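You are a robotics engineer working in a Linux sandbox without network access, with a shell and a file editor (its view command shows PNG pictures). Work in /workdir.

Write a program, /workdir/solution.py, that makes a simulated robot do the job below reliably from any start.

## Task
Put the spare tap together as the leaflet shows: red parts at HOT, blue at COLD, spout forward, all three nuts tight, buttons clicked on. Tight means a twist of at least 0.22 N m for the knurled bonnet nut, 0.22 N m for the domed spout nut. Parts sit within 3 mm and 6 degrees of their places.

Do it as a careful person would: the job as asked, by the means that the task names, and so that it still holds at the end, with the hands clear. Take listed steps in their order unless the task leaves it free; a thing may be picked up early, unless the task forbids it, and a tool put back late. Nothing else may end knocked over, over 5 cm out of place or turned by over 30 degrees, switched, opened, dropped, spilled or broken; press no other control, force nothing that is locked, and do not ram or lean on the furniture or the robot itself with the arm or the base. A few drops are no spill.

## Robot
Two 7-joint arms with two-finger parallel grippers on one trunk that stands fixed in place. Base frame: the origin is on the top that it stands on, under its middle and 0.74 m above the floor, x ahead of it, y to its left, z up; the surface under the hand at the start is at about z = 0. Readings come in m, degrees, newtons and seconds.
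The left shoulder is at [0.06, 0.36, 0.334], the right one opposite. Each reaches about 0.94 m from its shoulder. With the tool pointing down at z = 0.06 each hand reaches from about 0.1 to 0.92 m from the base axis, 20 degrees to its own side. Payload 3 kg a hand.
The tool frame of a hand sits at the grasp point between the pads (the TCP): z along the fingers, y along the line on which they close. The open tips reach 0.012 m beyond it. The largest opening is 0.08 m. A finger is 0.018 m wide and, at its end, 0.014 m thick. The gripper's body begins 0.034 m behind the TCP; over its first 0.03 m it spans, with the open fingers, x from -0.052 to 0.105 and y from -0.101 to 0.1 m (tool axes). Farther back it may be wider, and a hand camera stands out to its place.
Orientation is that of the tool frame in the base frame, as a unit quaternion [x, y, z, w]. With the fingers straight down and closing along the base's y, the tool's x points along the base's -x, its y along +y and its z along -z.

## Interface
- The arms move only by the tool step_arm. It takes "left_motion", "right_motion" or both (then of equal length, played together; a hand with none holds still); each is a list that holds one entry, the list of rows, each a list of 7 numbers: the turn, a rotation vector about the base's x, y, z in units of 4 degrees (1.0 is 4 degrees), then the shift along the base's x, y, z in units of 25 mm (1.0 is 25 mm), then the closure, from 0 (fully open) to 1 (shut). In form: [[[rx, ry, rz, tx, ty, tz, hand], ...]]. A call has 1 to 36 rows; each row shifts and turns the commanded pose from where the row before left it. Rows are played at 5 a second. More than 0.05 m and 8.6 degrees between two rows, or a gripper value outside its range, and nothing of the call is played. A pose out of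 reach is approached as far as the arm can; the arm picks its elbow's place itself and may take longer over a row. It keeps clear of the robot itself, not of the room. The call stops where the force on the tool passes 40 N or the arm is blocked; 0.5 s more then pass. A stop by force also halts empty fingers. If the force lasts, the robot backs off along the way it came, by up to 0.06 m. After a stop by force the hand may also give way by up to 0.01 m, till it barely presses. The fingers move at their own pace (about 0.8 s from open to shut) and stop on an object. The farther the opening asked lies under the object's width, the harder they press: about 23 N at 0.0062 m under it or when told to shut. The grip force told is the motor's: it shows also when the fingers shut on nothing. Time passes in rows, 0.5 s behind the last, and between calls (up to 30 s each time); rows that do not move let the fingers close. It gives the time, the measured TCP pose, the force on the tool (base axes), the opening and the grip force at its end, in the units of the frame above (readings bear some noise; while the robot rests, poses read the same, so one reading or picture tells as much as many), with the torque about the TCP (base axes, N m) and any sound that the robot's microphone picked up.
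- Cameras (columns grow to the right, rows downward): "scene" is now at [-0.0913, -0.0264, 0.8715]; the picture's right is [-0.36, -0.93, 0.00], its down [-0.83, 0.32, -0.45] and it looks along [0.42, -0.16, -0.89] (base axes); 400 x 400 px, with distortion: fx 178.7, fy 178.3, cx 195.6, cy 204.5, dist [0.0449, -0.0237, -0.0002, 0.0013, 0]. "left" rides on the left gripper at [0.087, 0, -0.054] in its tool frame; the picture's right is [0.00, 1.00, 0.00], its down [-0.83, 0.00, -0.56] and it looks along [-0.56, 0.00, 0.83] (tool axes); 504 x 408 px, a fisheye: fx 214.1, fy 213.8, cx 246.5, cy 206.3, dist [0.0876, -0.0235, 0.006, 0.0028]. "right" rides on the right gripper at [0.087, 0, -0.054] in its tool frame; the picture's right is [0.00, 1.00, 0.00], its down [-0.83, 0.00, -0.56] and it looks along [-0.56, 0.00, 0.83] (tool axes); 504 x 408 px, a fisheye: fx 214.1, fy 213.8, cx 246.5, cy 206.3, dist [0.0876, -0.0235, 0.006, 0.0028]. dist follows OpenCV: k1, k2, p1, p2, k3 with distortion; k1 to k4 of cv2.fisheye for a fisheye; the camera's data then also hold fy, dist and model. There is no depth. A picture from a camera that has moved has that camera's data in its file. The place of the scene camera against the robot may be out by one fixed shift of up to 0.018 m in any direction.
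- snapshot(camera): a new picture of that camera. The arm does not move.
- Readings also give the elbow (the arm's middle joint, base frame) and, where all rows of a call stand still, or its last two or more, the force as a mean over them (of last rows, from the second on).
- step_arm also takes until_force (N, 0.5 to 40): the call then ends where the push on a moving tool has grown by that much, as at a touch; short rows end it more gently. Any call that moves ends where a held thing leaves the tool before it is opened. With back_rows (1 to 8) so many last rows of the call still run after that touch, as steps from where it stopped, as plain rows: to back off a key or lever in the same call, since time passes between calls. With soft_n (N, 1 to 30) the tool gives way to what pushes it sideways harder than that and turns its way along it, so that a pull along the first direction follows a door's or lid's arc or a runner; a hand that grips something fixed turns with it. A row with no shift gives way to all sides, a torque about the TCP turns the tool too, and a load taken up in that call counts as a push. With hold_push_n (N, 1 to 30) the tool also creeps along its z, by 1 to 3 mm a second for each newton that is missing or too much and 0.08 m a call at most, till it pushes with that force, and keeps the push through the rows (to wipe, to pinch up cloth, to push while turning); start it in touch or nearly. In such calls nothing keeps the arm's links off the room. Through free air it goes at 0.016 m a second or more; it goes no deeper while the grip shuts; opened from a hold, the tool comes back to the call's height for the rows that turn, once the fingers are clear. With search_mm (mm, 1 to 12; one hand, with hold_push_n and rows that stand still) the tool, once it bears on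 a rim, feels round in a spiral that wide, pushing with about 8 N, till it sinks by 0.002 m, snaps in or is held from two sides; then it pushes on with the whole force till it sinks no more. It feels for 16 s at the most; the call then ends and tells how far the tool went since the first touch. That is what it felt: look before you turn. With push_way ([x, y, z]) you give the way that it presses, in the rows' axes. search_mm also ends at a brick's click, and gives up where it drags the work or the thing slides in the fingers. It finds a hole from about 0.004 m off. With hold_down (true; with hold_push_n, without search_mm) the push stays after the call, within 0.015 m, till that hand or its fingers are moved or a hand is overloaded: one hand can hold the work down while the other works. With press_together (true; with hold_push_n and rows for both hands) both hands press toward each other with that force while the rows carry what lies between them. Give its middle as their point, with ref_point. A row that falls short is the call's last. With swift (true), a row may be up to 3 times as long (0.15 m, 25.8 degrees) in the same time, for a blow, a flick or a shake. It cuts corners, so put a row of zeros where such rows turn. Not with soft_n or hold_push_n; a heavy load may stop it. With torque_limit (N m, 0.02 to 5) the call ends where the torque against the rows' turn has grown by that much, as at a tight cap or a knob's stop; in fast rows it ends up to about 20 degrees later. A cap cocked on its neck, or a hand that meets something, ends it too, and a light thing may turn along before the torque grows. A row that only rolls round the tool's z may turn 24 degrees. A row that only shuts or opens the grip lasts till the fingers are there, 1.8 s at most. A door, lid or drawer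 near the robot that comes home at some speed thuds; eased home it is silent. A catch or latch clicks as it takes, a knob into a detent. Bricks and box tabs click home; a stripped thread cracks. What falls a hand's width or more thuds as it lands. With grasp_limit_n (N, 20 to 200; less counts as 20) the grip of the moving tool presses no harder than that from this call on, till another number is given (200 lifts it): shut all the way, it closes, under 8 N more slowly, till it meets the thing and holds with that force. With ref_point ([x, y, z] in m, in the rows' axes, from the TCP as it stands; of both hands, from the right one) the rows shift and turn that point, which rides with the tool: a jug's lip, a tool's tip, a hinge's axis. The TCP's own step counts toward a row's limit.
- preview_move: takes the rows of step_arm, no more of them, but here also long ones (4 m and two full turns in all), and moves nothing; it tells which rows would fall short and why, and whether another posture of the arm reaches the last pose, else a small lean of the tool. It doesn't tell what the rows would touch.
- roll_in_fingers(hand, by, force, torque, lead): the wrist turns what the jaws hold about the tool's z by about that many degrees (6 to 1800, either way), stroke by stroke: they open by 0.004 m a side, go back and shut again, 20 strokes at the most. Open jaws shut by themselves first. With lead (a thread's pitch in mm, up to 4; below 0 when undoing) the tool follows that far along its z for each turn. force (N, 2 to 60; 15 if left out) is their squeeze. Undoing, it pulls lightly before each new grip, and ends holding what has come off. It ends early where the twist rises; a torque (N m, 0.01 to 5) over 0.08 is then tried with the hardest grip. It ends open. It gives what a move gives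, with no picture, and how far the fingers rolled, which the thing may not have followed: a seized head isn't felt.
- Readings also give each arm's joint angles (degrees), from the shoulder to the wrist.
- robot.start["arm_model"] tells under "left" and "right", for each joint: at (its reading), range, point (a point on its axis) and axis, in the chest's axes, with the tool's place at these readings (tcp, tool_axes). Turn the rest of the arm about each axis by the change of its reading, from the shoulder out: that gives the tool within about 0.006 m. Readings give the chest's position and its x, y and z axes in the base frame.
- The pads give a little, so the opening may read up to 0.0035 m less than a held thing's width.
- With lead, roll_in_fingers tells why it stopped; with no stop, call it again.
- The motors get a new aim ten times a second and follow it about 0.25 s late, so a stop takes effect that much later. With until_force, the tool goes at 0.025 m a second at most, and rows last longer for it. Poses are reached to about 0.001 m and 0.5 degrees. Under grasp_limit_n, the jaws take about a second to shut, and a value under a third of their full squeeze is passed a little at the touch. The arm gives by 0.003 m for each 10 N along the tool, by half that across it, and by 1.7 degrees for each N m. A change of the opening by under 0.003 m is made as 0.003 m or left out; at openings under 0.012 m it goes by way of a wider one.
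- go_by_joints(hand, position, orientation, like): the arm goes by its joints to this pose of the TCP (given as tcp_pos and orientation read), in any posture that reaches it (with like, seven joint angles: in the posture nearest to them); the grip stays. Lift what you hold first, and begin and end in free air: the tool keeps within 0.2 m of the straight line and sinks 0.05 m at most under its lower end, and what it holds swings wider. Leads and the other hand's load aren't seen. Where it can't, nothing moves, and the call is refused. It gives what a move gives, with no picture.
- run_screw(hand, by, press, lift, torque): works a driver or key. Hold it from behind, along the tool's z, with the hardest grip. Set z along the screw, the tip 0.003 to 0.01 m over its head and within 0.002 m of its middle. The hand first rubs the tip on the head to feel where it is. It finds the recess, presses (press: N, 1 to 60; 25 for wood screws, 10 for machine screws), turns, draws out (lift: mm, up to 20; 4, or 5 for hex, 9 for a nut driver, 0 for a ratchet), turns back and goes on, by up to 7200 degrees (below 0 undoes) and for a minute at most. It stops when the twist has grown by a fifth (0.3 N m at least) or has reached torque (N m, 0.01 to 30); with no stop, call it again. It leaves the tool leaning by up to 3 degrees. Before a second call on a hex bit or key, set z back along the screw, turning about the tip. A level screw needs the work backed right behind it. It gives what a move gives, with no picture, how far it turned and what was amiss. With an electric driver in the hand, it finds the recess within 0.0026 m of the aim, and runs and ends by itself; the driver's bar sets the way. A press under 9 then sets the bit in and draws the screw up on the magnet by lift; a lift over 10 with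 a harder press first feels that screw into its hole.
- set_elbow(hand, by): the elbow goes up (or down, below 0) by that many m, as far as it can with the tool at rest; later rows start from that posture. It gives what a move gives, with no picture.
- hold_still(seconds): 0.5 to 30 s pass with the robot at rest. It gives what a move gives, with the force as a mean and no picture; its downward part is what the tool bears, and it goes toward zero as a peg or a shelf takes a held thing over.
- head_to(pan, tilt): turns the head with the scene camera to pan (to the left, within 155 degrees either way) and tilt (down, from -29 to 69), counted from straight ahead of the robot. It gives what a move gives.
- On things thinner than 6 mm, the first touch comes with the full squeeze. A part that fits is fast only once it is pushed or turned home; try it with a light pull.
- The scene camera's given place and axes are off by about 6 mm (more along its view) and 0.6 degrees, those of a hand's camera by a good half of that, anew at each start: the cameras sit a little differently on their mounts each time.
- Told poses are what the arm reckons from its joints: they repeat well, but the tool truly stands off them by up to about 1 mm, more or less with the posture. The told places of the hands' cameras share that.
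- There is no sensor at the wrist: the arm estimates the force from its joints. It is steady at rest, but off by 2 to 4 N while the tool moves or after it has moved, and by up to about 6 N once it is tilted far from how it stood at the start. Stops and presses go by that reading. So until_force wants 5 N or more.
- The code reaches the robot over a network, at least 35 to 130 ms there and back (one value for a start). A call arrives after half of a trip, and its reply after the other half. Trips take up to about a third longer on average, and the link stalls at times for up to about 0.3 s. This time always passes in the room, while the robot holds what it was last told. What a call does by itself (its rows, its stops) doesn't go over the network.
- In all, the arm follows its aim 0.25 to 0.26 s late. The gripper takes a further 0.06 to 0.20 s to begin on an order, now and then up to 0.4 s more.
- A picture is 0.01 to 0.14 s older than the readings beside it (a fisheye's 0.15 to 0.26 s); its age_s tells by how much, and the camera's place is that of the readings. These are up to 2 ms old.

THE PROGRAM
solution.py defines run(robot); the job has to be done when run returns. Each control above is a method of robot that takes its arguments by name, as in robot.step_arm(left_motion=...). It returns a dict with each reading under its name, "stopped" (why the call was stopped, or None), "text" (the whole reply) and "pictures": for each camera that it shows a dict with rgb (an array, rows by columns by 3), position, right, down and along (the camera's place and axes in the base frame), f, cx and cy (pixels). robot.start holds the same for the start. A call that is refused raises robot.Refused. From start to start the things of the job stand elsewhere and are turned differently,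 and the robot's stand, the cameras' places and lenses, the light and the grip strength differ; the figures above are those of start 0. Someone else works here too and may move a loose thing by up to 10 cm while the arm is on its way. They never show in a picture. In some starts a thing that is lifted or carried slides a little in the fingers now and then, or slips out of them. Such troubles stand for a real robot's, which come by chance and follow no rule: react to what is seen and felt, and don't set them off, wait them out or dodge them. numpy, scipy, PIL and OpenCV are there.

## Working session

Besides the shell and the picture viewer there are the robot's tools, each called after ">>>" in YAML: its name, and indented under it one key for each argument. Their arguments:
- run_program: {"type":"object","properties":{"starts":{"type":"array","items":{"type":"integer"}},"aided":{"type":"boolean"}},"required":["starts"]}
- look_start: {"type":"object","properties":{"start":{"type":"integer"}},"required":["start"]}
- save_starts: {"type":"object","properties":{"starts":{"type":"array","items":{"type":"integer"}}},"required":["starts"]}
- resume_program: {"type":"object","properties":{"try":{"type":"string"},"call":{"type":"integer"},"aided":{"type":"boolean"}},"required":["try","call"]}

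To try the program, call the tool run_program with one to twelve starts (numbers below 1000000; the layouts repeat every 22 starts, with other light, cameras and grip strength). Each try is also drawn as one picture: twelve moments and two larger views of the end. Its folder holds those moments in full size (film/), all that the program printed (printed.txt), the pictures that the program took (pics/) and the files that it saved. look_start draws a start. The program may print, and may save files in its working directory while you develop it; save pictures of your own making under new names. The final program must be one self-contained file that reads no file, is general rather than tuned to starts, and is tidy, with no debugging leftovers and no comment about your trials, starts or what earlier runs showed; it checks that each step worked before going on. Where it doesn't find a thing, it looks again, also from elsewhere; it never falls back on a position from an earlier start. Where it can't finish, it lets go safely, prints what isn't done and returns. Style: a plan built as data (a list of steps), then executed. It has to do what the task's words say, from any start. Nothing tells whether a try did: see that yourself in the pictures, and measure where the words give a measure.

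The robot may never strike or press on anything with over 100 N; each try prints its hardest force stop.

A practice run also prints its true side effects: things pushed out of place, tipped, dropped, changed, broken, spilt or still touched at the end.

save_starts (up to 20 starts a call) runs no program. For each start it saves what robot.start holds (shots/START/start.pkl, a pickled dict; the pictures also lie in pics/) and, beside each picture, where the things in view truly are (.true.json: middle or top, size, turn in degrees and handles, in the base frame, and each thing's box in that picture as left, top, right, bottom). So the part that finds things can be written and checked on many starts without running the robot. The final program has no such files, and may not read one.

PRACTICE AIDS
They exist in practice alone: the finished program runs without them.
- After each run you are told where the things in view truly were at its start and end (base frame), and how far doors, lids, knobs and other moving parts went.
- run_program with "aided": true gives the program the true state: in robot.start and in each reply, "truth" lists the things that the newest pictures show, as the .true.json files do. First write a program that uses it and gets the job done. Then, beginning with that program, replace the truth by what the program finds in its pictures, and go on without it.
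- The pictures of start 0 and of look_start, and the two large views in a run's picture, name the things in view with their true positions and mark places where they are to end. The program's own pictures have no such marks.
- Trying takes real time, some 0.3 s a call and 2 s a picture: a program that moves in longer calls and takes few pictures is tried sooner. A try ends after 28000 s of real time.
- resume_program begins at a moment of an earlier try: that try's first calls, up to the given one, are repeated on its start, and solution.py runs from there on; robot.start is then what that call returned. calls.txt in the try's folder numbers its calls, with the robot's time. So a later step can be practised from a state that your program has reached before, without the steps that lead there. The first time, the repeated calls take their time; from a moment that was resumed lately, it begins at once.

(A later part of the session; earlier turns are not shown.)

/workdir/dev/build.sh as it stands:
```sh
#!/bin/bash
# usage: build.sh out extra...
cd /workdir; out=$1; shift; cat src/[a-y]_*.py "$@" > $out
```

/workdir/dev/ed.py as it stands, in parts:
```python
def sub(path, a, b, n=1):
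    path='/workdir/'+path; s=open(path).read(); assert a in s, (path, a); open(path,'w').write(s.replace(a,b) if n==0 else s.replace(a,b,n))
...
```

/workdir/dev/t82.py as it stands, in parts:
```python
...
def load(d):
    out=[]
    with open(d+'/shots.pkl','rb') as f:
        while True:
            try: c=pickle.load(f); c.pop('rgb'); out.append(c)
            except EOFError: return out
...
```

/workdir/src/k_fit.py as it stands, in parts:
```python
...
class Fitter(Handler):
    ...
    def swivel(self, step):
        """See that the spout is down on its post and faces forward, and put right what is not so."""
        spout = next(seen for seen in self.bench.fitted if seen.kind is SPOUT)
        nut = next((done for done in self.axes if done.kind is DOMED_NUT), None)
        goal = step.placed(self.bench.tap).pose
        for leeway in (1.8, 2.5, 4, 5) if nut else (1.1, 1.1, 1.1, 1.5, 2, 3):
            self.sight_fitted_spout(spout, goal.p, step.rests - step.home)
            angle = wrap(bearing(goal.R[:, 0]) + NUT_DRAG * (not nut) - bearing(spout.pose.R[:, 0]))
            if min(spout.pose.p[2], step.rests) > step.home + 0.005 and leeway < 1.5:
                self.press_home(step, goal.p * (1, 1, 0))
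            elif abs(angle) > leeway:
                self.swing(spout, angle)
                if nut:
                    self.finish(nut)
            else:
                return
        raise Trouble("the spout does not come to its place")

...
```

```bash
cd /workdir; PYTHONPATH=dev python - <<'E'
from ed import *
sub('src/k_fit.py','for leeway in (1.8, 2.5, 4, 5) if nut else (1.1, 1.1, 1.1, 1.5, 2, 3):','for attempt, leeway in enumerate((1.8, 2.5, 4, 5) if nut else (1.1, 1.1, 1.1, 1.5, 2, 3)):')
sub('src/k_fit.py','if min(spout.pose.p[2], step.rests) > step.home + 0.005 and leeway < 1.5:','if attempt < 3 and min(spout.pose.p[2], step.rests) > step.home + 0.005:')
E
dev/u.sh 063_start142 | cut -c1-700 | sed -n '2p;14,21p'; dev/u.sh 063_start149 12 | cut -c1-900 | head -4; sed -n '/    def fetch/,$p' src/j_handle.py; sed -n '/    def come_down/,/    def hand_over/p' src/j_handle.py
```

```text
tap [439 -200 0. ] 0.01 [array([-3.4, -0.1, 3.2, 0.6, -3.2, 0.9]), array([-1.5, -3.9, 0.2, 3.8, 7. , 3.7])];scan [337 -340 17]+5;close spout [268 -301 ] right lean11 0.48 [-0.2 1.1 -0.2] tilt 108/107 yaw -97/83;c13 unsuited;passed left station 124 roll 123;passed right station 39 roll 3;scan [344 -572 21];set aside spout [264 -572 2.5];scan [338 -340 17];
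11 bearing ring on the post;close bearing ring [223 -299] right lean30 0.98 [-0.2 0.1 0. ];c10 ;port [1.3 0.4];foot -33 [-1.1 -0.3 0. ] ;done [-1. 0.2 -0. ];
12 spout on the post;close spout [264 -572] right lean11 0.58 [-0.1 0.2 0.7] tilt 11/10 yaw 90/90;foot -1.5 [-0.2 -0.1 -2.4];
13 spout facing forward;spout z58 [-0.3 0.8 -1. ] tilt 3/2 yaw -88/-88;
14 bearing ring on the post;TROUBLE no arm finds a way to the bearing ring @fetch>take>come_down;
14 bearing ring on the post;TROUBLE no arm finds a way to the bearing ring @fetch>shove>come_down;
14 bearing ring on the post;scan [194 -377 3.5];TROUBLE no arm finds a way to the bearing ring @fetch>take>come_down;
14 bearing ring on the post;close bearing ring [193 -377] right lean45 0.98 [0.6 -0. 0. ];c49 SHOVE unsuited;scan [258 -340 3.5];examined bearing ring 0.98 [221 -362 3.5] -> 0.92 [-0. -0.4 0. ];close bearing ring [222 -361] right lean40 0.95 [-0.1 0.1 0. ];c14 unsuited;set aside bearing ring [344 -572 0.];close bearing ring [344 -572] right lean0 0.97 [0. 0.6 0. ];port [-0. -0.4];foot 1.4 [-4. -2.6 4.3] ;done [0.3 0.9 1. ] tilt 3/0;
15 spout facing forward;spout z68 [0.3 1.4 -7.1] tilt 3/5 yaw -88/-87;PRESS;spout z67 [-0.2 5.5 -10 ] tilt 3/2 yaw -88/-85;PRESS;spout z65 [-1. 4.9 -8.8] tilt 3/1 yaw -89/-86;PRESS;spout z67 [-0.6 5.2 -10] tilt 3/1 yaw -89/-86;PRESS;spout z59 [-0.4 0.7 -1.1] tilt 3/2 yaw -89/-89;
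== 063_start149
12 spout on the post;close spout [271 -273 ] left lean20 0.33 [-0.3 -1.2 0.8] tilt 48/49 yaw 1.0/-9;c17 unsuited;passed right station 124 roll -74;TROUBLE the left hand finds no bare spot for the spout @ carry_out>fetch>set_aside;passed left station 85 roll 126;passed right station 40 roll -24;TROUBLE the right arm was stopped: stopped in row 31 (right hand): the  t @set_aside>try_go>follow;scan [376 164 331];traced spout [376 85 314] [(0.69, array([358, 110, 14]), False)] truly [(array([365, 111, 15]), 90)] ;
12 spout on the post;close spout [283 81] right lean2 0.46 [0.4 -0.3 0.7] tilt 90/93 yaw 44/134;c9 unsuited;passed left station 124 roll 131;passed right station 40 roll 1;scan [375 164 19];set aside spout [375 85 0.4];close spout [375 85] right lean11 0.57 [-0.2 1.2 3.6] tilt 11/11 yaw 180/178;foot -0.0 [0.7 1.7 -0.8];
13 spout facing forward;spout z58 [0.2 0.6 -1.3] tilt 2/1 yaw -86/-86;swing -1.3;spout z57 [-0.6 0.2 -0.4] tilt 3/1 yaw -88/-88;
    def fetch(self, kind):
        """Bring a part of this kind into the working hand, in a grip that suits its fitting."""
        regrips = 0
        for _ in range(10):
            seen, approaches = self.choose(kind)
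            approaches.sort(key=lambda approach: approach.cost + 10 * regrips * (not approach.suits))
            cost = least_cost(approaches)
            if cost > 2 * AWKWARD and (self.make_room(seen, cost, AWKWARD) or self.shove(seen, cost - 4)
                                       or self.make_room(seen, cost, cost)):
                continue
            approach = self.take(seen, approaches)
            if approach and approach.suits:
                return
            if approach:
                self.set_aside(approach.arm)
                regrips += 1
        raise Trouble(f"the {kind.name} could not be taken up")


    def come_down(self, seen, approaches):
        """Bring a hand down to a part by the first approach that has a way; gives that, or None if the part has gone."""
        bench, kind = self.bench, seen.kind
        relief, everything = bench.relief(without=[seen]), bench.relief()
        for approach in itertools.islice(unlike(approaches), 40):
            arm = approach.arm
            arm.closure = 1 - max(kind.grip.width + PLAY, approach.opening) / FULL_OPENING
            hover, goal = approach.hover(seen), approach.goal(seen)
            slant = [pose for pose in straight(hover, goal, 0.006) if length((pose.p - goal.p)[:2]) > 0.003]
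            onward = [goal] if approach.shove is None else [goal, goal + approach.shove, hover + approach.shove]
            if self.is_clear(arm, slant, everything, GRAZE) and self.try_go(arm, hover, relief, onward):
                break
            arm.snags.append((goal, 2 * AWKWARD))
        else:
            seen.score *= 0.8
            raise Trouble(f"no arm finds a way to the {kind.name}")
        if now := self.look_closely(arm, seen, relief):
            seen.pose = now.pose
        elif all(length(place - seen.middle) > 0.006 for place in self.missed):
            self.missed.append(seen.middle)
            bench.forget(seen)
            self.look_for(seen)
            return None
        goal = approach.goal(seen)
        arm.closure = 1 - approach.opening / FULL_OPENING
        arm.move(approach.hover(seen))
        touched = arm.feel(goal, 8, 4 * MM)
        if arm.pose.p[2] > goal.p[2] + (0.002 if touched else 0.004):
            arm.snags.append((goal, AWKWARD if touched else 3 * AWKWARD))
            raise Trouble(f"the hand does not get down to the {kind.name}")
        bench.forget(seen)
        return approach

    def take(self, seen, approaches):
        """Take up a part; gives the approach by which that was done, or None if the part has gone."""
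        approach = self.come_down(seen, approaches)
        if approach:
            arm = approach.arm
            short = arm.pose.R.T @ (approach.goal(seen).p - arm.pose.p)
            self.close_on(arm, replace(seen, pose=approach.grasp.inverse() + short))
            arm.move(arm.pose + UP * 0.004)
            arm.move(approach.hover(seen), 0.012)
            self.check_grip(arm)
        return approach

    def shove(self, seen, most_cost):
        """Shove a part out of a tight place; tells whether there was a way to."""
        shoves = [approach for approach in self.shoves(seen) if approach.cost < most_cost]
        approach = shoves and self.come_down(seen, shoves)
        if approach:
            arm = approach.arm
            arm.snags.append((arm.pose, AWKWARD))
            if approach.bears:
                arm.play([arm.pose] * 8 + straight(arm.pose, arm.pose + approach.shove, 3 * MM),
                         hold_push_n=approach.bears, push_way=[0, 0, -1])
            else:
                arm.feel(arm.pose + approach.shove, 12, 4 * MM)
                arm.move(arm.pose + unit(approach.shove) * -0.002)
            self.withdraw(arm)
            self.bench.upset |= {seen.kind} - {SPOUT}
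            self.look_for(shoved(seen, approach.shove))
        return bool(shoves)

    @staticmethod
    def withdraw(arm):
        arm.follow(straight(arm.pose, arm.within_reach(arm.pose + UP * 0.05), 0.012))

    def close_on(self, arm, held, squeeze=None):
        arm.play([arm.pose])
        arm.set_opening(0, grasp_limit_n=squeeze or held.kind.grip.squeeze)
        arm.play([arm.pose] * 2, give=4)
        arm.held = held
        self.check_grip(arm)

    @staticmethod
    def check_grip(arm):
        if not arm.grips():
            raise Trouble(f"the {arm.held.kind.name} is not between the fingers as it should be")

    @staticmethod
    def let_go(arm):
        """Open the jaws; gives the part as it then stands."""
        seen = replace(arm.held, pose=arm.pose @ arm.held.pose)
        arm.set_opening(arm.held.width + PLAY)
        arm.held = None
        return seen

    def passes(self, giver):
        """The grips in which the other hand can take the spout, each as (cost, angle between the hands, grasp).

        The working hand is to end with a grip from above, which it can take from a hand that grips from below.
        """
        giving, final = giver.held.pose.inverse(), giver is self.helper
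        angles = (*range(-180, -99, 10), *range(100, 181, 10))
        for apart, station, yaw in itertools.product(angles, (0.04, 0.085, 0.1, 0.115, 0.125), (0, 180)):
            grasp = tube_grasp(station, roll_round_tube(giving) + apart, yaw)
            roll = abs(roll_round_tube(grasp))
            gap = min(hands_gap(giving, grasp + grasp.R[:, 2] * -back) for back in (0, 0.03, 0.06))
            if gap > 0.006 and SPOUT_SHAPE.distance(grasp @ HAND_BODY[::3]).min() > 0.004:
                aim = roll / 15 + 4 * station + yaw / 360 if final else max(125 - roll, 0) / 15 + 30 * max(0.1 - station, 0)
                yield aim + ramp(gap, 0.016, 0.006) + abs(abs(apart) - 150) / 200, apart, grasp

    def meetings(self, giver):
        """Where the hands can meet ahead of the robot, each leaning to its own side: (the spout's pose, the taker's grasp)."""
        taker, giving, options = self.other(giver), giver.held.pose.inverse(), []
        for cost, apart, grasp in sorted(self.passes(giver), key=lambda option: option[0])[:40]:
            for x, skew in itertools.product((0.44, 0.5), (-25, 0, 25)):
                heading = skew + 180 * (apart * taker.sign > 0)
                tube = Pose(vec(x, 0, 0.3), turn("z", heading) @ turn("x", -apart / 2 - roll_round_tube(giving)))
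                spout = tube @ Pose(vec(-0.075, 0, 0)) @ TUBE.inverse()
                strain = sum(ramp(abs(arm.twist(pose)), 100, TWIST_RANGE) + 2 * ramp(arm.spare_reach(pose), 0.14, 0)
                             for arm, pose in ((giver, spout @ giving), (taker, spout @ grasp @ Pose(UP * -STAND_OFF))))
                options.append((cost + strain + abs(skew) / 200, spout, grasp))
        return [option[1:] for option in sorted(options, key=lambda option: option[0])]

    def hand_over(self, giver):
```

```bash
cd /workdir; dev/build.sh solution.py; awk 'length>130{print FILENAME": "FNR": "length}' solution.py; python -m pyflakes solution.py 2>&1 | head; grep -n -i "start [0-9]\|run [0-9]\|trial\|todo\|debug\|truth\|open(" solution.py | head; wc solution.py; python -c "
import solution; print(len(solution.PLAN))"; rm -rf __pycache__; cp -r src /tmp/src_ctx15b; cp solution.py /tmp/solution_15b.py
```

```text
python3.13: No module named pyflakes
  2688  16663 136601 solution.py
18
```

>>> run_program:
  starts: [20,21,165,154,157,167]

```text
start 20: the program ran to its end; ended at 1231 s after 846 calls; force stops 0; side effects: none; picture: runs/064_start20/film.png
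truly, at the start (base frame, m): rubber valve seat middle [0.481, 0.053, 0.006], turned 10.0 degrees; red cartridge middle [0.129, -0.056, 0.03], turned 172.0 degrees; acrylic knob middle [0.143, -0.237, 0.016], turned -171.0 degrees; rubber valve seat middle [0.254, -0.199, 0.006], turned -51.0 degrees; blue cartridge middle [0.333, -0.188, 0.03], turned -3.0 degrees; acrylic knob middle [0.174, 0.105, 0.016], turned 39.0 degrees; spray diverter middle [0.328, -0.32, 0.017], turned 58.0 degrees; nylon bearing ring middle [0.335, -0.091, 0.004], turned -85.0 degrees; nylon bearing ring middle [0.217, -0.323, 0.004], turned 155.0 degrees; swivel spout middle [0.414, -0.468, 0.031], turned -129.0 degrees; knurled bonnet nut middle [0.322, 0.024, 0.008], turned -175.0 degrees; red index button middle [0.288, -0.279, 0.005], turned 141.0 degrees; knurled bonnet nut middle [0.398, 0.016, 0.008], turned 159.0 degrees; blue index button middle [0.308, -0.378, 0.005], turned -51.0 degrees; domed spout nut middle [0.473, 0.125, 0.013], turned 58.0 degrees; tap leaflet middle [0.616, -0.127, 0.133], turned -90.0 degrees
truly, at the end (base frame, m): acrylic knob middle [0.441, -0.097, 0.086], turned -158.0 degrees; blue cartridge middle [0.441, -0.302, 0.078], turned -10.0 degrees; acrylic knob middle [0.441, -0.301, 0.086], turned -39.0 degrees; spray diverter middle [0.44, -0.199, 0.097], turned 61.0 degrees; nylon bearing ring middle [0.44, -0.2, 0.054], turned -71.0 degrees; nylon bearing ring middle [0.441, -0.2, 0.092], turned -154.0 degrees; swivel spout middle [0.36, -0.201, 0.094], turned -90.0 degrees; knurled bonnet nut middle [0.44, -0.302, 0.06], turned -139.0 degrees; blue index button middle [0.441, -0.302, 0.107], turned -108.0 degrees; domed spout nut middle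 [0.44, -0.2, 0.109], turned 152.0 degrees; motor rotor middle [0.31, 0.757, 0.046], turned -90.0 degrees; can opener shell middle [0.31, 0.558, 0.054], turned -90.0 degrees; shaft holder middle [0.31, 0.805, 0.01], turned -90.0 degrees; large drive gear middle [0.395, 0.76, 0.009], turned -90.0 degrees; iron foot weight middle [0.45, 0.55, 0.016], turned 0.0 degrees; spout rest middle [0.398, -0.448, 0.023], turned -88.0 degrees
The tap is assembled.

start 21: the program ran to its end; ended at 1487 s after 976 calls; force stops 1, the hardest at 40 N; side effects: none; picture: runs/064_start21/film.png
truly, at the start (base frame, m): rubber valve seat middle [0.312, -0.131, 0.006], turned -133.0 degrees; red cartridge middle [0.324, -0.076, 0.03], turned -178.0 degrees; acrylic knob middle [0.469, 0.195, 0.016], turned 171.0 degrees; rubber valve seat middle [0.392, 0.17, 0.006], turned -60.0 degrees; blue cartridge middle [0.345, -0.246, 0.03], turned 146.0 degrees; acrylic knob middle [0.193, 0.083, 0.016], turned -172.0 degrees; spray diverter middle [0.221, -0.31, 0.017], turned -82.0 degrees; nylon bearing ring middle [0.284, -0.299, 0.004], turned 156.0 degrees; nylon bearing ring middle [0.264, -0.223, 0.004], turned -38.0 degrees; swivel spout middle [0.302, -0.465, 0.027], turned 177.0 degrees; knurled bonnet nut middle [0.158, -0.072, 0.008], turned -125.0 degrees; red index button middle [0.339, -0.302, 0.005], turned -46.0 degrees; knurled bonnet nut middle [0.268, 0.054, 0.008], turned 135.0 degrees; blue index button middle [0.392, -0.373, 0.005], turned 8.0 degrees; domed spout nut middle [0.357, 0.032, 0.013], turned 140.0 degrees; tap leaflet middle [0.606, -0.13, 0.133], turned -93.0 degrees
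truly, at the end (base frame, m): rubber valve seat middle [0.44, -0.099, 0.042], turned -117.0 degrees; red cartridge middle [0.441, -0.098, 0.078], turned 175.0 degrees; acrylic knob middle [0.44, -0.098, 0.086], turned 124.0 degrees; rubber valve seat middle [0.44, -0.302, 0.042], turned -110.0 degrees; blue cartridge middle [0.44, -0.302, 0.078], turned 128.0 degrees; acrylic knob middle [0.44, -0.302, 0.086], turned 121.0 degrees; spray diverter middle [0.44, -0.2, 0.097], turned -49.0 degrees; nylon bearing ring middle [0.441, -0.2, 0.092], turned -154.0 degrees; nylon bearing ring middle [0.44, -0.2, 0.054], turned -88.0 degrees; swivel spout middle [0.36, -0.202, 0.094], turned -89.0 degrees; red index button middle [0.441, -0.098, 0.107], turned -13.0 degrees; knurled bonnet nut middle [0.44, -0.302, 0.06], turned 154.0 degrees; blue index button middle [0.44, -0.302, 0.107], turned 5.0 degrees; domed spout nut middle [0.44, -0.2, 0.109], turned -114.0 degrees; can opener shell middle [0.31, 0.558, 0.054], turned -90.0 degrees; iron foot weight middle [0.45, 0.55, 0.016], turned 0.0 degrees
Trouble: the right arm was stopped: stopped in row 4 (right hand): the held thing left the tool; the commanded pose is now the measured one.
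The tap is assembled.

start 165: the program ran to its end; ended at 1775 s after 2496 calls; force stops 0; side effects: none; picture: runs/064_start165/film.png
truly, at the start (base frame, m): rubber valve seat middle [0.434, -0.147, 0.006], turned -47.0 degrees; red cartridge middle [0.156, -0.242, 0.03], turned -147.0 degrees; acrylic knob middle [0.342, -0.374, 0.016], turned -34.0 degrees; rubber valve seat middle [0.305, -0.247, 0.006], turned 49.0 degrees; blue cartridge middle [0.132, -0.188, 0.03], turned -69.0 degrees; acrylic knob middle [0.536, -0.096, 0.016], turned 73.0 degrees; spray diverter middle [0.391, -0.225, 0.017], turned 127.0 degrees; nylon bearing ring middle [0.19, -0.463, 0.004], turned -129.0 degrees; nylon bearing ring middle [0.364, -0.512, 0.004], turned -110.0 degrees; swivel spout middle [0.243, -0.549, 0.016], turned 96.0 degrees; knurled bonnet nut middle [0.278, -0.146, 0.008], turned 12.0 degrees; red index button middle [0.271, -0.496, 0.005], turned 12.0 degrees; knurled bonnet nut middle [0.203, -0.081, 0.008], turned -50.0 degrees; blue index button middle [0.296, -0.554, 0.005], turned -151.0 degrees; domed spout nut middle [0.426, 0.013, 0.013], turned -149.0 degrees; spout rest middle [0.317, -0.642, 0.023], turned -89.0 degrees
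truly, at the end (base frame, m): acrylic knob middle [0.44, -0.502, 0.086], turned -41.0 degrees; blue cartridge middle [0.44, -0.502, 0.078], turned -127.0 degrees; nylon bearing ring middle [0.44, -0.4, 0.054], turned -97.0 degrees; nylon bearing ring middle [0.441, -0.4, 0.093], turned -86.0 degrees; swivel spout middle [0.359, -0.402, 0.091], turned -88.0 degrees; knurled bonnet nut middle [0.44, -0.502, 0.06], turned 60.0 degrees; red index button middle [0.441, -0.298, 0.107], turned 55.0 degrees; knurled bonnet nut middle [0.44, -0.298, 0.06], turned -23.0 degrees; blue index button middle [0.44, -0.502, 0.107], turned -139.0 degrees; domed spout nut middle [0.426, 0.013, 0.013], turned -149.0 degrees; micro switch block middle [0.435, 0.07, 0.012], turned -90.0 degrees; bearing bridge middle [0.34, 0.05, 0.004], turned -90.0 degrees; blue cooling fan middle [0.435, 0.15, 0.006], turned -90.0 degrees; can opener leaflet middle [0.629, 0.19, 0.133], turned -90.0 degrees; motor stator middle [0.34, 0.133, 0.015], turned -90.0 degrees; motor rotor middle [0.31, 0.557, 0.046], turned -90.0 degrees
Trouble: the hand does not get down to the bearing ring.
Trouble: the right arm finds no clear way back.
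Trouble: the right arm finds no clear way back.
Trouble: the right arm finds no clear way back.
Trouble: the right arm finds no clear way back.
Trouble: the right arm finds no clear way back.
Trouble: the right arm finds no clear way back.
Trouble: the right arm finds no clear way back.
Trouble: the right arm finds no clear way back.
Trouble: the right arm finds no clear way back.
Trouble: the right arm finds no clear way back.
Trouble: the right arm finds no clear way back.
Trouble: the right arm finds no clear way back.
Trouble: the right arm finds no clear way back.
Trouble: the right arm finds no clear way back.
Trouble: the right arm finds no clear way back.
Trouble: the right arm finds no clear way back.
Trouble: the right arm finds no clear way back.
Trouble: the right arm finds no clear way back.
Trouble: the right arm finds no clear way back.
Trouble: the right arm finds no clear way back.
Not done: spout facing forward.
Not done: domed nut on the post.
Not done: spout facing forward.

start 154: the program ran to its end; ended at 1878 s after 1054 calls; force stops 2, the hardest at 40 N; side effects: canner switch was pushed out of place; picture: runs/064_start154/film.png
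truly, at the start (base frame, m): rubber valve seat middle [0.482, -0.047, 0.006], turned -71.0 degrees; red cartridge middle [0.293, 0.118, 0.03], turned 88.0 degrees; acrylic knob middle [0.337, -0.109, 0.016], turned 72.0 degrees; rubber valve seat middle [0.202, -0.261, 0.006], turned -80.0 degrees; blue cartridge middle [0.215, -0.056, 0.03], turned -138.0 degrees; acrylic knob middle [0.472, 0.009, 0.016], turned -86.0 degrees; spray diverter middle [0.31, 0.028, 0.017], turned 42.0 degrees; nylon bearing ring middle [0.333, -0.32, 0.004], turned -1.0 degrees; nylon bearing ring middle [0.274, -0.253, 0.004], turned -93.0 degrees; swivel spout middle [0.271, -0.47, 0.026], turned 159.0 degrees; knurled bonnet nut middle [0.137, 0.041, 0.008], turned 160.0 degrees; red index button middle [0.346, -0.222, 0.005], turned -19.0 degrees; knurled bonnet nut middle [0.39, 0.072, 0.008], turned 140.0 degrees; blue index button middle [0.285, -0.308, 0.005], turned -122.0 degrees; domed spout nut middle [0.508, 0.1, 0.013], turned -67.0 degrees; tap leaflet middle [0.618, -0.195, 0.133], turned -91.0 degrees
truly, at the end (base frame, m): red cartridge middle [0.293, 0.118, 0.03], turned 88.0 degrees; acrylic knob middle [0.337, -0.109, 0.016], turned 72.0 degrees; blue cartridge middle [0.215, -0.056, 0.03], turned -138.0 degrees; acrylic knob middle [0.472, 0.009, 0.016], turned -86.0 degrees; nylon bearing ring middle [0.333, -0.32, 0.004], turned -1.0 degrees; nylon bearing ring middle [0.345, -0.572, 0.004], turned -93.0 degrees; swivel spout middle [0.271, -0.47, 0.026], turned 159.0 degrees; knurled bonnet nut middle [0.137, 0.041, 0.008], turned 160.0 degrees; red index button middle [0.346, -0.222, 0.005], turned -19.0 degrees; knurled bonnet nut middle [0.39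, 0.072, 0.008], turned 140.0 degrees; blue index button middle [0.285, -0.308, 0.005], turned -122.0 degrees; domed spout nut middle [0.508, 0.1, 0.013], turned -67.0 degrees; can opener shell middle [0.31, 0.558, 0.054], turned -90.0 degrees; iron foot weight middle [0.45, 0.55, 0.016], turned 0.0 degrees; spout rest middle [0.324, -0.441, 0.023], turned -95.0 degrees
Trouble: no arm finds a way to the rubber seat.
Trouble: the hand does not get down to the rubber seat.
Trouble: the hand does not get down to the rubber seat.
Trouble: the hand does not get down to the rubber seat.
Trouble: the hand does not get down to the rubber seat.
Trouble: the hand does not get down to the rubber seat.
Trouble: no arm finds a way to the rubber seat.
Trouble: no arm finds a way to the rubber seat.
Trouble: no arm finds a way to the rubber seat.
Trouble: no arm finds a way to the rubber seat.
Trouble: no arm finds a way to the rubber seat.
Trouble: no arm finds a way to the rubber seat.
Trouble: no arm finds a way to the rubber seat.
Trouble: no arm finds a way to the rubber seat.
Trouble: no arm finds a way to the rubber seat.
Not done: rubber seat at COLD.
Not done: red cartridge at HOT.
Not done: blue cartridge at COLD.
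Not done: bonnet nut at HOT.
Not done: bonnet nut at COLD.
Not done: knob at HOT.
Not done: knob at COLD.
Not done: red button at HOT.
Not done: blue button at COLD.
Not done: diverter on the post.
Not done: bearing ring on the post.
Not done: spout on the post.
Not done: spout facing forward.
Not done: bearing ring on the post.
Not done: spout facing forward.
Not done: domed nut on the post.
Not done: spout facing forward.

start 157: the program ran to its end; ended at 1396 s after 951 calls; force stops 0; side effects: none; picture: runs/064_start157/film.png
truly, at the start (base frame, m): rubber valve seat middle [0.145, -0.204, 0.006], turned 130.0 degrees; red cartridge middle [0.533, 0.041, 0.03], turned 92.0 degrees; acrylic knob middle [0.261, 0.09, 0.016], turned 122.0 degrees; rubber valve seat middle [0.495, -0.181, 0.006], turned -117.0 degrees; blue cartridge middle [0.154, -0.146, 0.03], turned 101.0 degrees; acrylic knob middle [0.318, 0.194, 0.016], turned -153.0 degrees; spray diverter middle [0.382, -0.217, 0.017], turned 11.0 degrees; nylon bearing ring middle [0.21, -0.293, 0.004], turned -109.0 degrees; nylon bearing ring middle [0.274, -0.192, 0.004], turned 124.0 degrees; swivel spout middle [0.32, -0.458, 0.033], turned 43.0 degrees; knurled bonnet nut middle [0.329, -0.012, 0.008], turned -72.0 degrees; red index button middle [0.344, -0.201, 0.005], turned 70.0 degrees; knurled bonnet nut middle [0.403, 0.134, 0.008], turned -163.0 degrees; blue index button middle [0.345, -0.27, 0.005], turned 30.0 degrees; domed spout nut middle [0.371, 0.067, 0.013], turned -111.0 degrees; tap leaflet middle [0.625, -0.207, 0.133], turned -89.0 degrees
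truly, at the end (base frame, m): acrylic knob middle [0.44, -0.302, 0.086], turned 134.0 degrees; blue cartridge middle [0.44, -0.302, 0.078], turned 39.0 degrees; acrylic knob middle [0.44, -0.097, 0.086], turned -180.0 degrees; spray diverter middle [0.44, -0.2, 0.097], turned -41.0 degrees; nylon bearing ring middle [0.441, -0.2, 0.092], turned 143.0 degrees; swivel spout middle [0.36, -0.201, 0.094], turned -90.0 degrees; knurled bonnet nut middle [0.44, -0.302, 0.06], turned -43.0 degrees; red index button middle [0.44, -0.097, 0.107], turned 115.0 degrees; blue index button middle [0.44, -0.302, 0.107], turned 43.0 degrees; domed spout nut middle [0.44, -0.2, 0.109], turned -23.0 degrees; motor rotor middle [0.31, 0.757, 0.046], turned -90.0 degrees; can opener shell middle [0.31, 0.558, 0.054], turned -90.0 degrees; shaft holder middle [0.31, 0.805, 0.01], turned -90.0 degrees; large drive gear middle [0.395, 0.76, 0.009], turned -90.0 degrees; iron foot weight middle [0.45, 0.55, 0.016], turned 0.0 degrees; spout rest middle [0.273, -0.414, 0.023], turned -89.0 degrees
Trouble: the knob at COLD does not go in.
Trouble: the right arm was stopped: stopped in row 6 (right hand): the held thing left the tool; the commanded pose is now the measured one.
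The tap is assembled.

start 167: the program ran to its end; ended at 1351 s after 882 calls; force stops 1, the hardest at 40 N; side effects: none; picture: runs/064_start167/film.png
truly, at the start (base frame, m): rubber valve seat middle [0.469, 0.042, 0.006], turned 37.0 degrees; red cartridge middle [0.146, -0.22, 0.03], turned -28.0 degrees; acrylic knob middle [0.392, 0.036, 0.016], turned -90.0 degrees; rubber valve seat middle [0.142, -0.267, 0.006], turned -132.0 degrees; blue cartridge middle [0.169, 0.026, 0.03], turned 51.0 degrees; acrylic knob middle [0.234, 0.074, 0.016], turned 110.0 degrees; spray diverter middle [0.341, -0.022, 0.017], turned -141.0 degrees; nylon bearing ring middle [0.139, -0.039, 0.004], turned -77.0 degrees; nylon bearing ring middle [0.203, -0.208, 0.004], turned 71.0 degrees; swivel spout middle [0.233, -0.406, 0.027], turned -9.0 degrees; knurled bonnet nut middle [0.115, 0.086, 0.008], turned -7.0 degrees; red index button middle [0.337, -0.299, 0.005], turned -4.0 degrees; knurled bonnet nut middle [0.309, 0.042, 0.008], turned -34.0 degrees; blue index button middle [0.379, -0.284, 0.005], turned 66.0 degrees; domed spout nut middle [0.505, 0.097, 0.013], turned 119.0 degrees; tap leaflet middle [0.625, -0.187, 0.133], turned -90.0 degrees
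truly, at the end (base frame, m): rubber valve seat middle [0.44, -0.098, 0.042], turned 17.0 degrees; acrylic knob middle [0.44, -0.098, 0.086], turned -108.0 degrees; blue cartridge middle [0.441, -0.302, 0.078], turned -26.0 degrees; acrylic knob middle [0.441, -0.302, 0.086], turned 53.0 degrees; spray diverter middle [0.44, -0.2, 0.097], turned -168.0 degrees; nylon bearing ring middle [0.44, -0.2, 0.054], turned 58.0 degrees; swivel spout middle [0.36, -0.201, 0.094], turned -89.0 degrees; knurled bonnet nut middle [0.44, -0.098, 0.06], turned -12.0 degrees; red index button middle [0.44, -0.097, 0.107], turned 29.0 degrees; knurled bonnet nut middle [0.44, -0.302, 0.06], turned -9.0 degrees; blue index button middle [0.441, -0.302, 0.107], turned 109.0 degrees; domed spout nut middle [0.44, -0.2, 0.109], turned -156.0 degrees; can opener shell middle [0.31, 0.558, 0.054], turned -90.0 degrees; iron foot weight middle [0.45, 0.55, 0.016], turned 0.0 degrees; spout rest middle [0.288, -0.432, 0.023], turned -92.0 degrees
The tap is assembled.
```

```bash
cd /workdir; ls runs/064_start154 runs/064_start154/film; ls runs/064_start154/pics | wc -l; head -c 600 runs/064_start154/calls.txt; echo; sed -n '100,104p' runs/064_start154/calls.txt | cut -c1-300; sed -n 1,152p src/i_scout.py
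```

```text
runs/064_start154:
calls.txt
film
film.png
pics
printed.txt
solution.py

runs/064_start154/film:
00_0s.png
01_34s.png
02_86s.png
03_138s.png
04_235s.png
05_414s.png
06_684s.png
07_945s.png
08_1174s.png
09_1371s.png
10_1695s.png
11_1878s.png
342
1 1.0 s step_arm
2 3.7 s step_arm
3 4.7 s step_arm
4 5.7 s step_arm
5 8.2 s step_arm
6 12.2 s step_arm
7 16.5 s step_arm
8 17.3 s step_arm
9 17.3 s snapshot
10 19.3 s step_arm
11 20.1 s step_arm
12 20.2 s snapshot
13 23.2 s step_arm
14 23.9 s step_arm
15 24.0 s snapshot
16 26.4 s step_arm
17 27.2 s step_arm
18 27.2 s snapshot
19 28.8 s step_arm
20 34.1 s step_arm
21 40.5 s step_arm
22 41.3 s step_arm
23 41.3 s snapshot
24 43.3 s step_arm
25 44.1 s step_arm
26 44.2 s snapshot
27 46.0 s step_arm
28 46.7 s step_arm
29 46.8 s snapshot
30 49.6 s step_arm
31 50.7 s set_elbow
32 51.6 s set_elbow
33 5
100 173.7 s step_arm
101 174.5 s step_arm
102 174.5 s snapshot
103 176.1 s step_arm
104 176.9 s step_arm
# ---------------------------------------------------------------- moving about and looking

SWEEPS = {  # camera places and attitudes (x, y, z, yaw, pitch) that cover the table
    "left": ((0.44, 0.2, 0.36, 0, 20), (0.28, 0.2, 0.3, -20, 30), (0.13, 0.12, 0.3, -60, 30), (0.29, 0.02, 0.3, -30, 25)),
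    "right": ((0.44, 0.02, 0.36, 20, 20), (0.44, -0.18, 0.36, 10, 20), (0.3, -0.16, 0.3, 20, 25), (0.15, -0.16, 0.3, 60, 30),
              (0.44, -0.38, 0.36, 0, 20), (0.26, -0.36, 0.3, 0, 32), (0.2, -0.58, 0.3, -40, 30)),
}
OPEN_ROOM = vec(0.45, 0, 0.35)
PATIENCE = 4500     # seconds


class Scout:
    """Takes the arms over the table and keeps the bench's record up to date."""

    def __init__(self, robot):
        self.robot = robot
        self.arms = [Arm(robot, "left"), Arm(robot, "right")]
        self.bench = self.worker = self.helper = None
        self.assembled = []     # the parts as they are to end

    @staticmethod
    def is_clear(arm, poses, relief, margin):
        """Whether the hand and what it holds have this much room at all these poses."""
        ahead = finger_points(round(arm.opening if arm.held else FULL_OPENING * (1 - arm.closure), 3))
        if arm.held:
            ahead = np.concatenate([ahead, arm.held.skin[::3]])
        return all(relief.body_room(arm, pose) >= margin and relief.room(pose @ ahead) >= margin for pose in poses)

    def way(self, arm, goal, relief):
        """Poses that lead up, over and down to the goal, clear of everything; or None."""
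        def climb(pose, height):
            return [arm.within_reach(pose + UP * rise) for rise in np.arange(0, max(height - pose.p[2], MM), 0.025)]

        def clear(poses, margin):
            return self.is_clear(arm, poses, relief, margin)
        direct = straight(arm.pose, goal)
        if len(direct) <= 4 and clear(direct, 0.005) and abs(arm.twist(goal) - arm.twist(arm.pose)) < 60:
            return direct
        for margin, tuck, height in [*itertools.product([0.010], (False, True), (0.19, 0.25, 0.31, 0.37, 0.43)),
                                     *itertools.product([0.0], (False, True), [0.34])]:
            up, down = climb(arm.pose, height), climb(goal, height)[::-1]
            stops = [up[-1], arm.tucked(up[-1]), arm.tucked(down[0]), down[0]] if tuck else [up[-1], down[0]]
            over = [arm.within_reach(pose) for a, b in zip(stops, stops[1:]) for pose in arm.arc(a, b)]
            if clear(over, margin) and clear(down[:-1], 0.0 if margin else GRAZE):
                corners = [arm.pose, *up[1:], *over, *down[1:-1], goal]
                return [pose for a, b in zip(corners, corners[1:]) for pose in straight(a, b, 0.046, 8.4)]
        return None

    def route(self, arm, goal, relief=None, onward=()):
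        """A clear way to the goal that the arm can follow, and from there on to these poses; or None."""
        path = self.way(arm, goal, relief or self.bench.relief())
        return path if path and arm.can_follow([*path, *onward]) else None

    def park(self, arm):
        """Take an arm to its place beside the robot."""
        for _ in range(6):
            if length(arm.pose.p - arm.parking.p) < 0.02 or self.try_go(arm, arm.parking, alone=False):
                return
            self.work_free(arm)
        raise Trouble(f"the {arm.side} arm finds no clear way back")

    def work_free(self, arm):
        """Move an arm that is hemmed in: back the way it came, or else toward the open room ahead of the robot."""
        back, arm.came_by = arm.came_by[::-1], []
        start, relief = arm.pose, self.bench.relief()
        shifts = [turn("z", heading) @ vec(0.08, 0, rise) for heading in range(0, 360, 45) for rise in (0.05, 0, -0.03)]
        shifts.sort(key=lambda shift: length(start.p + shift - OPEN_ROOM) - arm.spare_reach(start + shift))
        for way in [back] * bool(back) + [[start + shift] for shift in shifts]:
            path = straight(arm.pose, way[0], 0.015) + way[1:]
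            if self.is_clear(arm, path[1:], relief, GRAZE) and arm.can_follow(path):
                arm.follow(path)
                if length(arm.pose.p - start.p) > 0.04:
                    return

    def other(self, arm):
        return self.arms[1 - self.arms.index(arm)]

    def try_go(self, arm, goal, relief=None, onward=(), alone=True):
        """Travel to the goal if there is a route to it; the other arm first gets out of the way."""
        if alone:
            self.park(self.other(arm))
        path = (goal is arm.parking or arm.snag_cost(goal) < np.inf) and self.route(arm, goal, relief, onward)
        if path:
            arm.snags.append((goal, 0 if arm.held else np.inf))
        if not (path and arm.follow(path)):
            return False
        arm.snags.pop()
        arm.came_by = path[int(np.argmax([pose.p[2] for pose in path])):]
        arm.raise_elbow()
        return True

    def sweep(self, shift=(0, 0, 0)):
        """Pictures of the whole table, by arm, taken from above everything that stands on it."""
        views = {}
        for arm in self.arms:
            arm.closure = 0.0
            if self.bench:
                self.park(arm)
            arm.move(arm.within_reach(arm.pose + UP * max(0.36 - arm.pose.p[2], 0)))
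            arm.move(arm.tucked(arm.pose))
        for arm in self.arms[::-1]:
            arm.follow(arm.arc(arm.pose, arm.parking))
        for arm in self.arms:
            views[arm] = []
            for *place, yaw, pitch in SWEEPS[arm.side]:
                goal = camera_at(vec(*place) + shift, pointing_down(yaw, pitch))
                arm.follow(arm.arc(arm.pose, arm.within_reach(goal)))
                arm.raise_elbow()
                views[arm].append(arm.look())
            arm.move(arm.tucked(arm.pose))
            arm.follow(arm.arc(arm.pose, arm.parking))
        return views

    def survey(self):
        """Find the tap, calibrate both cameras on it and take stock of the table."""
        for shift in ((0, 0, 0), (-0.04, 0.05, 0.04)):
            views = self.sweep(shift)
            everything = [view for arm in self.arms for view in views[arm]]
            tap = find_tap(everything)
            if tap:
                break
        else:
            raise Trouble("the tap is nowhere to be seen")
        self.worker, self.helper = sorted(self.arms, key=lambda arm: length(arm.shoulder - tap.p))
        for arm in self.arms:
            arm.gain = white_balance(views[arm], tap)
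            for view in views[arm]:
                view.balance(arm.gain)
        self.bench = Bench(tap, self.arms, everything)
        close = {arm: self.round_the_tap(arm) for arm in (self.helper, self.worker)}
        for arm, doubt in ((self.worker, 0.005), (self.helper, 0.0003)):
            arm.correction, tap, share = calibrate(close[arm] + nearest_views(views[arm], tap.p, 3), tap, doubt)
            if arm is self.worker and share < 0.15:
                raise Trouble("the tap's ports do not show clearly enough")
            for view in views[arm] + close[arm]:
                view.correct(arm.correction)
            if arm is self.worker:
                self.bench = Bench(tap, self.arms, everything)
        beyond = self.peek(tap @ vec(0, -0.26, 0), 180)
        self.bench.take_stock(everything + close[self.worker] + [beyond] * bool(beyond))

    def round_the_tap(self, arm):
        """Pictures of the tap's ports from all sides."""
        views = []
        stops = (("hot", -135), ("post", -80), ("cold", -25), ("post", 25), ("hot", 80), ("cold", 135))
        for port, twist in stops if arm is self.worker else stops[::2]:
            place = self.bench.tap @ (PORTS[port] * (1, 1, 0) + UP * 0.16)
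            yaw = bearing(place - arm.shoulder) + arm.twist_middle + twist
            if self.try_go(arm, arm.within_reach(Pose(place, pointing_down(yaw)))):
                views.append(arm.look())
        return views
```

View /workdir/runs/064_start154/film.png

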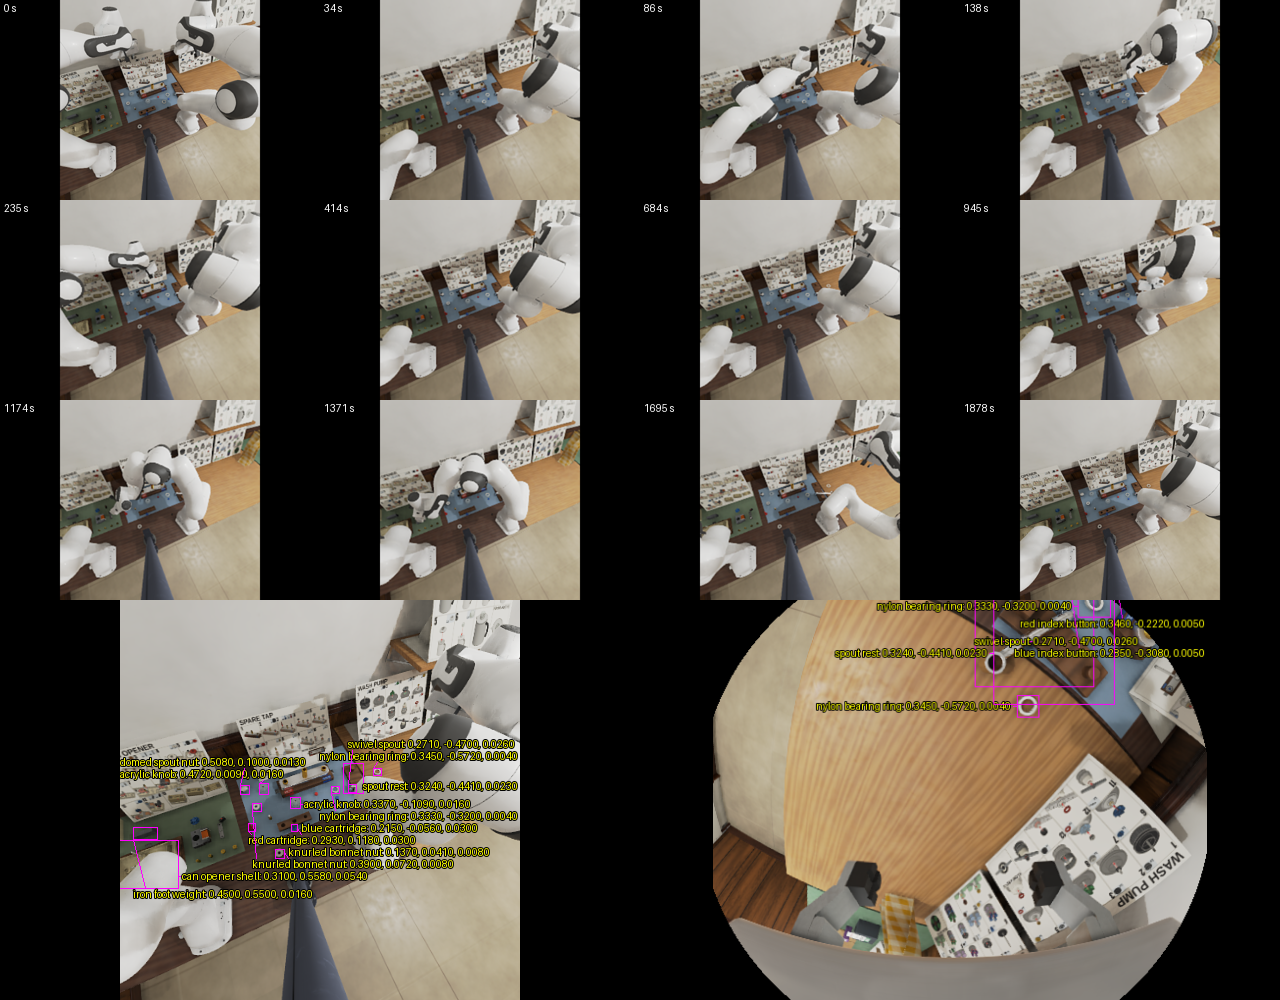

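```bash
cd /workdir/runs/064_start154; ls pics | head -4; cat pics/$(ls pics | grep json | sed -n 20p) | head -c 700; echo; python - <<'E'
import glob,json,re
calls=[l.split() for l in open('calls.txt')]
snaps=[c for c in calls if c[3]=='snapshot']
fs=sorted(glob.glob('pics/*.json')); print(len(fs),len(snaps))
off=len(fs)-len(snaps)
o=[]
for i,f in enumerate(fs):
    j=json.load(open(f)); c=snaps[i-off] if i>=off else ['0','0']
    p=j.get('position')
    if i>24: o.append(f"{f[5:-5]}#{c[0]}@{float(c[1]):.0f} {p[0]*1000:.0f},{p[1]*1000:.0f},{p[2]*1000:.0f}".replace('_right','r').replace('_left','l'))
print('; '.join(o))
E
```

```text
000_left.json
000_left.png
000_right.json
000_right.png
{"position": [0.3637, -0.3443, 0.2129], "right": [-0.477, 0.8789, 0.0009], "down": [0.724, 0.3923, 0.5675], "along": [0.4985, 0.2713, -0.8234], "f": 214.1, "cx": 246.5, "cy": 206.3, "fy": 213.8, "dist": [0.0876, -0.0235, 0.006, 0.0028], "model": "fisheye", "age_s": 0.184}
171 168
1030r#105@177 419,-469,190; 1034r#124@208 509,-469,240; 1038r#127@210 404,-408,240; 1042r#131@215 404,-530,240; 1049r#135@219 372,-399,130; 1054r#147@242 273,-299,130; 1061r#164@328 273,-499,129; 1067r#167@331 253,-398,190; 1071r#183@377 327,-355,240; 1077r#186@380 208,-376,240; 107r#202@426 521,-128,213; 1081r#205@429 285,-469,240; 1085r#221@475 227,-270,129; 1091r#224@478 127,-170,130; 111r#241@526 526,-289,213; 116r#244@528 370,-460,240; 123r#253@541 275,-253,156; 126r#257@544 233,-302,135; 148r#261@548 202,-262,176; 151r#267@558 188,-287,156; 155r#271@566 272,-262,240; 160r#277@574 168,-201,241; 173l#283@587 169,-321,240; 192r#286@590 482,-48,183; 195r#299@606 415,-120,132; 213l#302@608 483,-46,166; 216l#310@624 416,50,86; 234r#316@647 483,-48,181; 237r#319@649 415,-120,132; 255l#342@698 484,-46,168; 258l#346@704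 416,50,89; 276r#350@708 482,-48,193; 279r#354@715 415,-103,143; 289r#365@738 564,-2,240; 293r#392@801 445,-23,240; 297r#398@810 522,-116,241; 303r#404@815 508,50,129; 307r#410@820 408,-49,129; 314r#428@867 488,-49,189; 320r#434@875 469,-49,168; 323r#439@885 412,-48,88; 337r#443@892 439,-99,158; 340r#447@898 369,-164,138; 348r#451@902 368,-163,155; 355r#455@904 126,-269,178; 358r#460@916 198,-308,158; 382r#464@921 91,-208,241; 386r#468@927 196,-269,238; 390r#473@932 226,-269,128; 394r#477@938 127,-169,128; 406l#481@942 108,-266,190; 434r#485@945 505,38,130; 441r#489@954 584,40,189; 447r#495@963 539,14,239; 453r#507@986 616,108,241; 472r#542@1072 545,231,130; 478r#546@1080 445,131,130; 483r#550@1087 545,31,130; 487r#556@1094 525,130,190; 492r#560@1098 510,70,240; 496r#564@1100 614,130,240; 500r#568@1103 510,192,239; 505r#574@1112 332,-448,176; 509r#579@1117 232,-348,176; 513r#585@1128 232,-548,177; 518r#589@1134 212,-448,236; 522r#595@1139 245,-517,239; 526r#599@1145 286,-402,239; 531r#605@1152 167,-424,239; 535r#611@1157 226,-269,130; 541r#617@1170 126,-168,129; 553l#623@1177 107,-267,190; 590r#629@1181 450,49,130; 594r#635@1188 351,-51,130; 598r#639@1197 451,-152,131; 604r#645@1206 431,-51,189; 608r#653@1246 521,-52,240; 612r#656@1248 416,9,240; 616r#667@1266 416,-112,240; 622r#671@1269 411,118,130; 628r#677@1273 312,219,129; 634r#682@1282 213,118,130; 638r#699@1324 312,19,131; 644r#703@1331 292,118,190; 648r#707@1336 365,164,240; 654r#713@1344 245,143,240; 660r#719@1348 324,50,240; 666r#723@1353 328,267,129; 673r#729@1367 428,168,130; 679r#735@1374 408,268,190; 685r#743@1387 350,278,130; 689r#747@1394 451,179,130; 695r#751@1396 430,279,190; 704r#755@1406 459,237,159; 707r#759@1408 486,190,110; 718r#765@1416 355,278,240; 722r#769@1423 355,157,240; 728r#773@1426 459,218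,240; 733r#777@1432 345,216,130; 751r#781@1436 146,217,129; 755r#785@1439 245,116,130; 759r#789@1448 226,216,189; 765r#793@1454 180,240,239; 771r#797@1462 258,148,240; 775r#801@1468 300,261,240; 781r#805@1471 492,224,130; 788r#809@1478 391,325,130; 796r#815@1487 292,224,129; 800r#820@1493 392,126,130; 804r#824@1496 372,225,189; 808r#828@1503 479,92,129; 812r#839@1524 379,191,130; 818r#850@1546 279,92,130; 822r#854@1550 379,-8,130; 826r#859@1554 359,92,190; 830r#863@1557 314,69,240; 834r#867@1563 433,48,239; 838r#871@1570 391,161,239; 843r#882@1592 519,-46,130; 847r#891@1612 418,52,129; 851r#895@1621 320,-46,130; 855r#899@1625 419,-148,130; 859r#905@1632 400,-48,190; 863r#911@1645 473,36,130; 869r#917@1649 373,-63,130; 874r#923@1656 453,-62,189; 878r#929@1662 383,-66,130; 882r#933@1665 282,-167,130; 894l#939@1671 383,-265,131; 905r#945@1682 361,-166,190; 909r#956@1710 348,-228,240; 914r#965@1730 453,-168,240; 918r#969@1736 347,-106,239; 922r#973@1739 302,-264,129; 926r#977@1744 202,-165,130; 937l#981@1747 204,-362,130; 947r#985@1751 182,-265,190; 951r#992@1766 554,-634,240; 955r#997@1773 596,-520,240; 961r#1003@1784 476,-541,239; 967r#1009@1791 446,-496,129; 973r#1013@1795 547,-596,130; 979r#1019@1801 526,-497,190; 985r#1023@1805 600,-542,239; 989r#1027@1814 558,-428,240; 995r#1033@1823 480,-521,239
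```

```bash
cd /workdir/runs/064_start154; cat > /workdir/dev/sheet.py <<'E'
import glob,json,sys,cv2,numpy as np
d=glob.glob('/workdir/runs/'+sys.argv[1]+'*')[0]; lo,hi=int(sys.argv[2]),int(sys.argv[3]); W=int(sys.argv[4]) if len(sys.argv)>4 else 5
fs=sorted(glob.glob(d+'/pics/*.json'),key=lambda f:int(f.split('/')[-1].split('_')[0])); ims=[]
for f in fs:
    n=int(f.split('/')[-1].split('_')[0])
    if lo<=n<=hi:
        p=json.load(open(f))['position']; im=cv2.imread(f[:-4]+'png'); s=1600//W; im=cv2.resize(im[:340],(s,s*340//504),interpolation=cv2.INTER_AREA)
        cv2.putText(im,f"{f.split('/')[-1][:-5]} {p[0]*1000:.0f},{p[1]*1000:.0f},{p[2]*1000:.0f}",(2,12),0,0.45,(0,255,255),1); ims.append(im)
while len(ims)%W: ims.append(ims[0]*0)
cv2.imwrite('/tmp/a.png',np.vstack([np.hstack(ims[i:i+W]) for i in range(0,len(ims),W)]))
E
python /workdir/dev/sheet.py 064_start154 120 394 5
```

```text
(no output)
```

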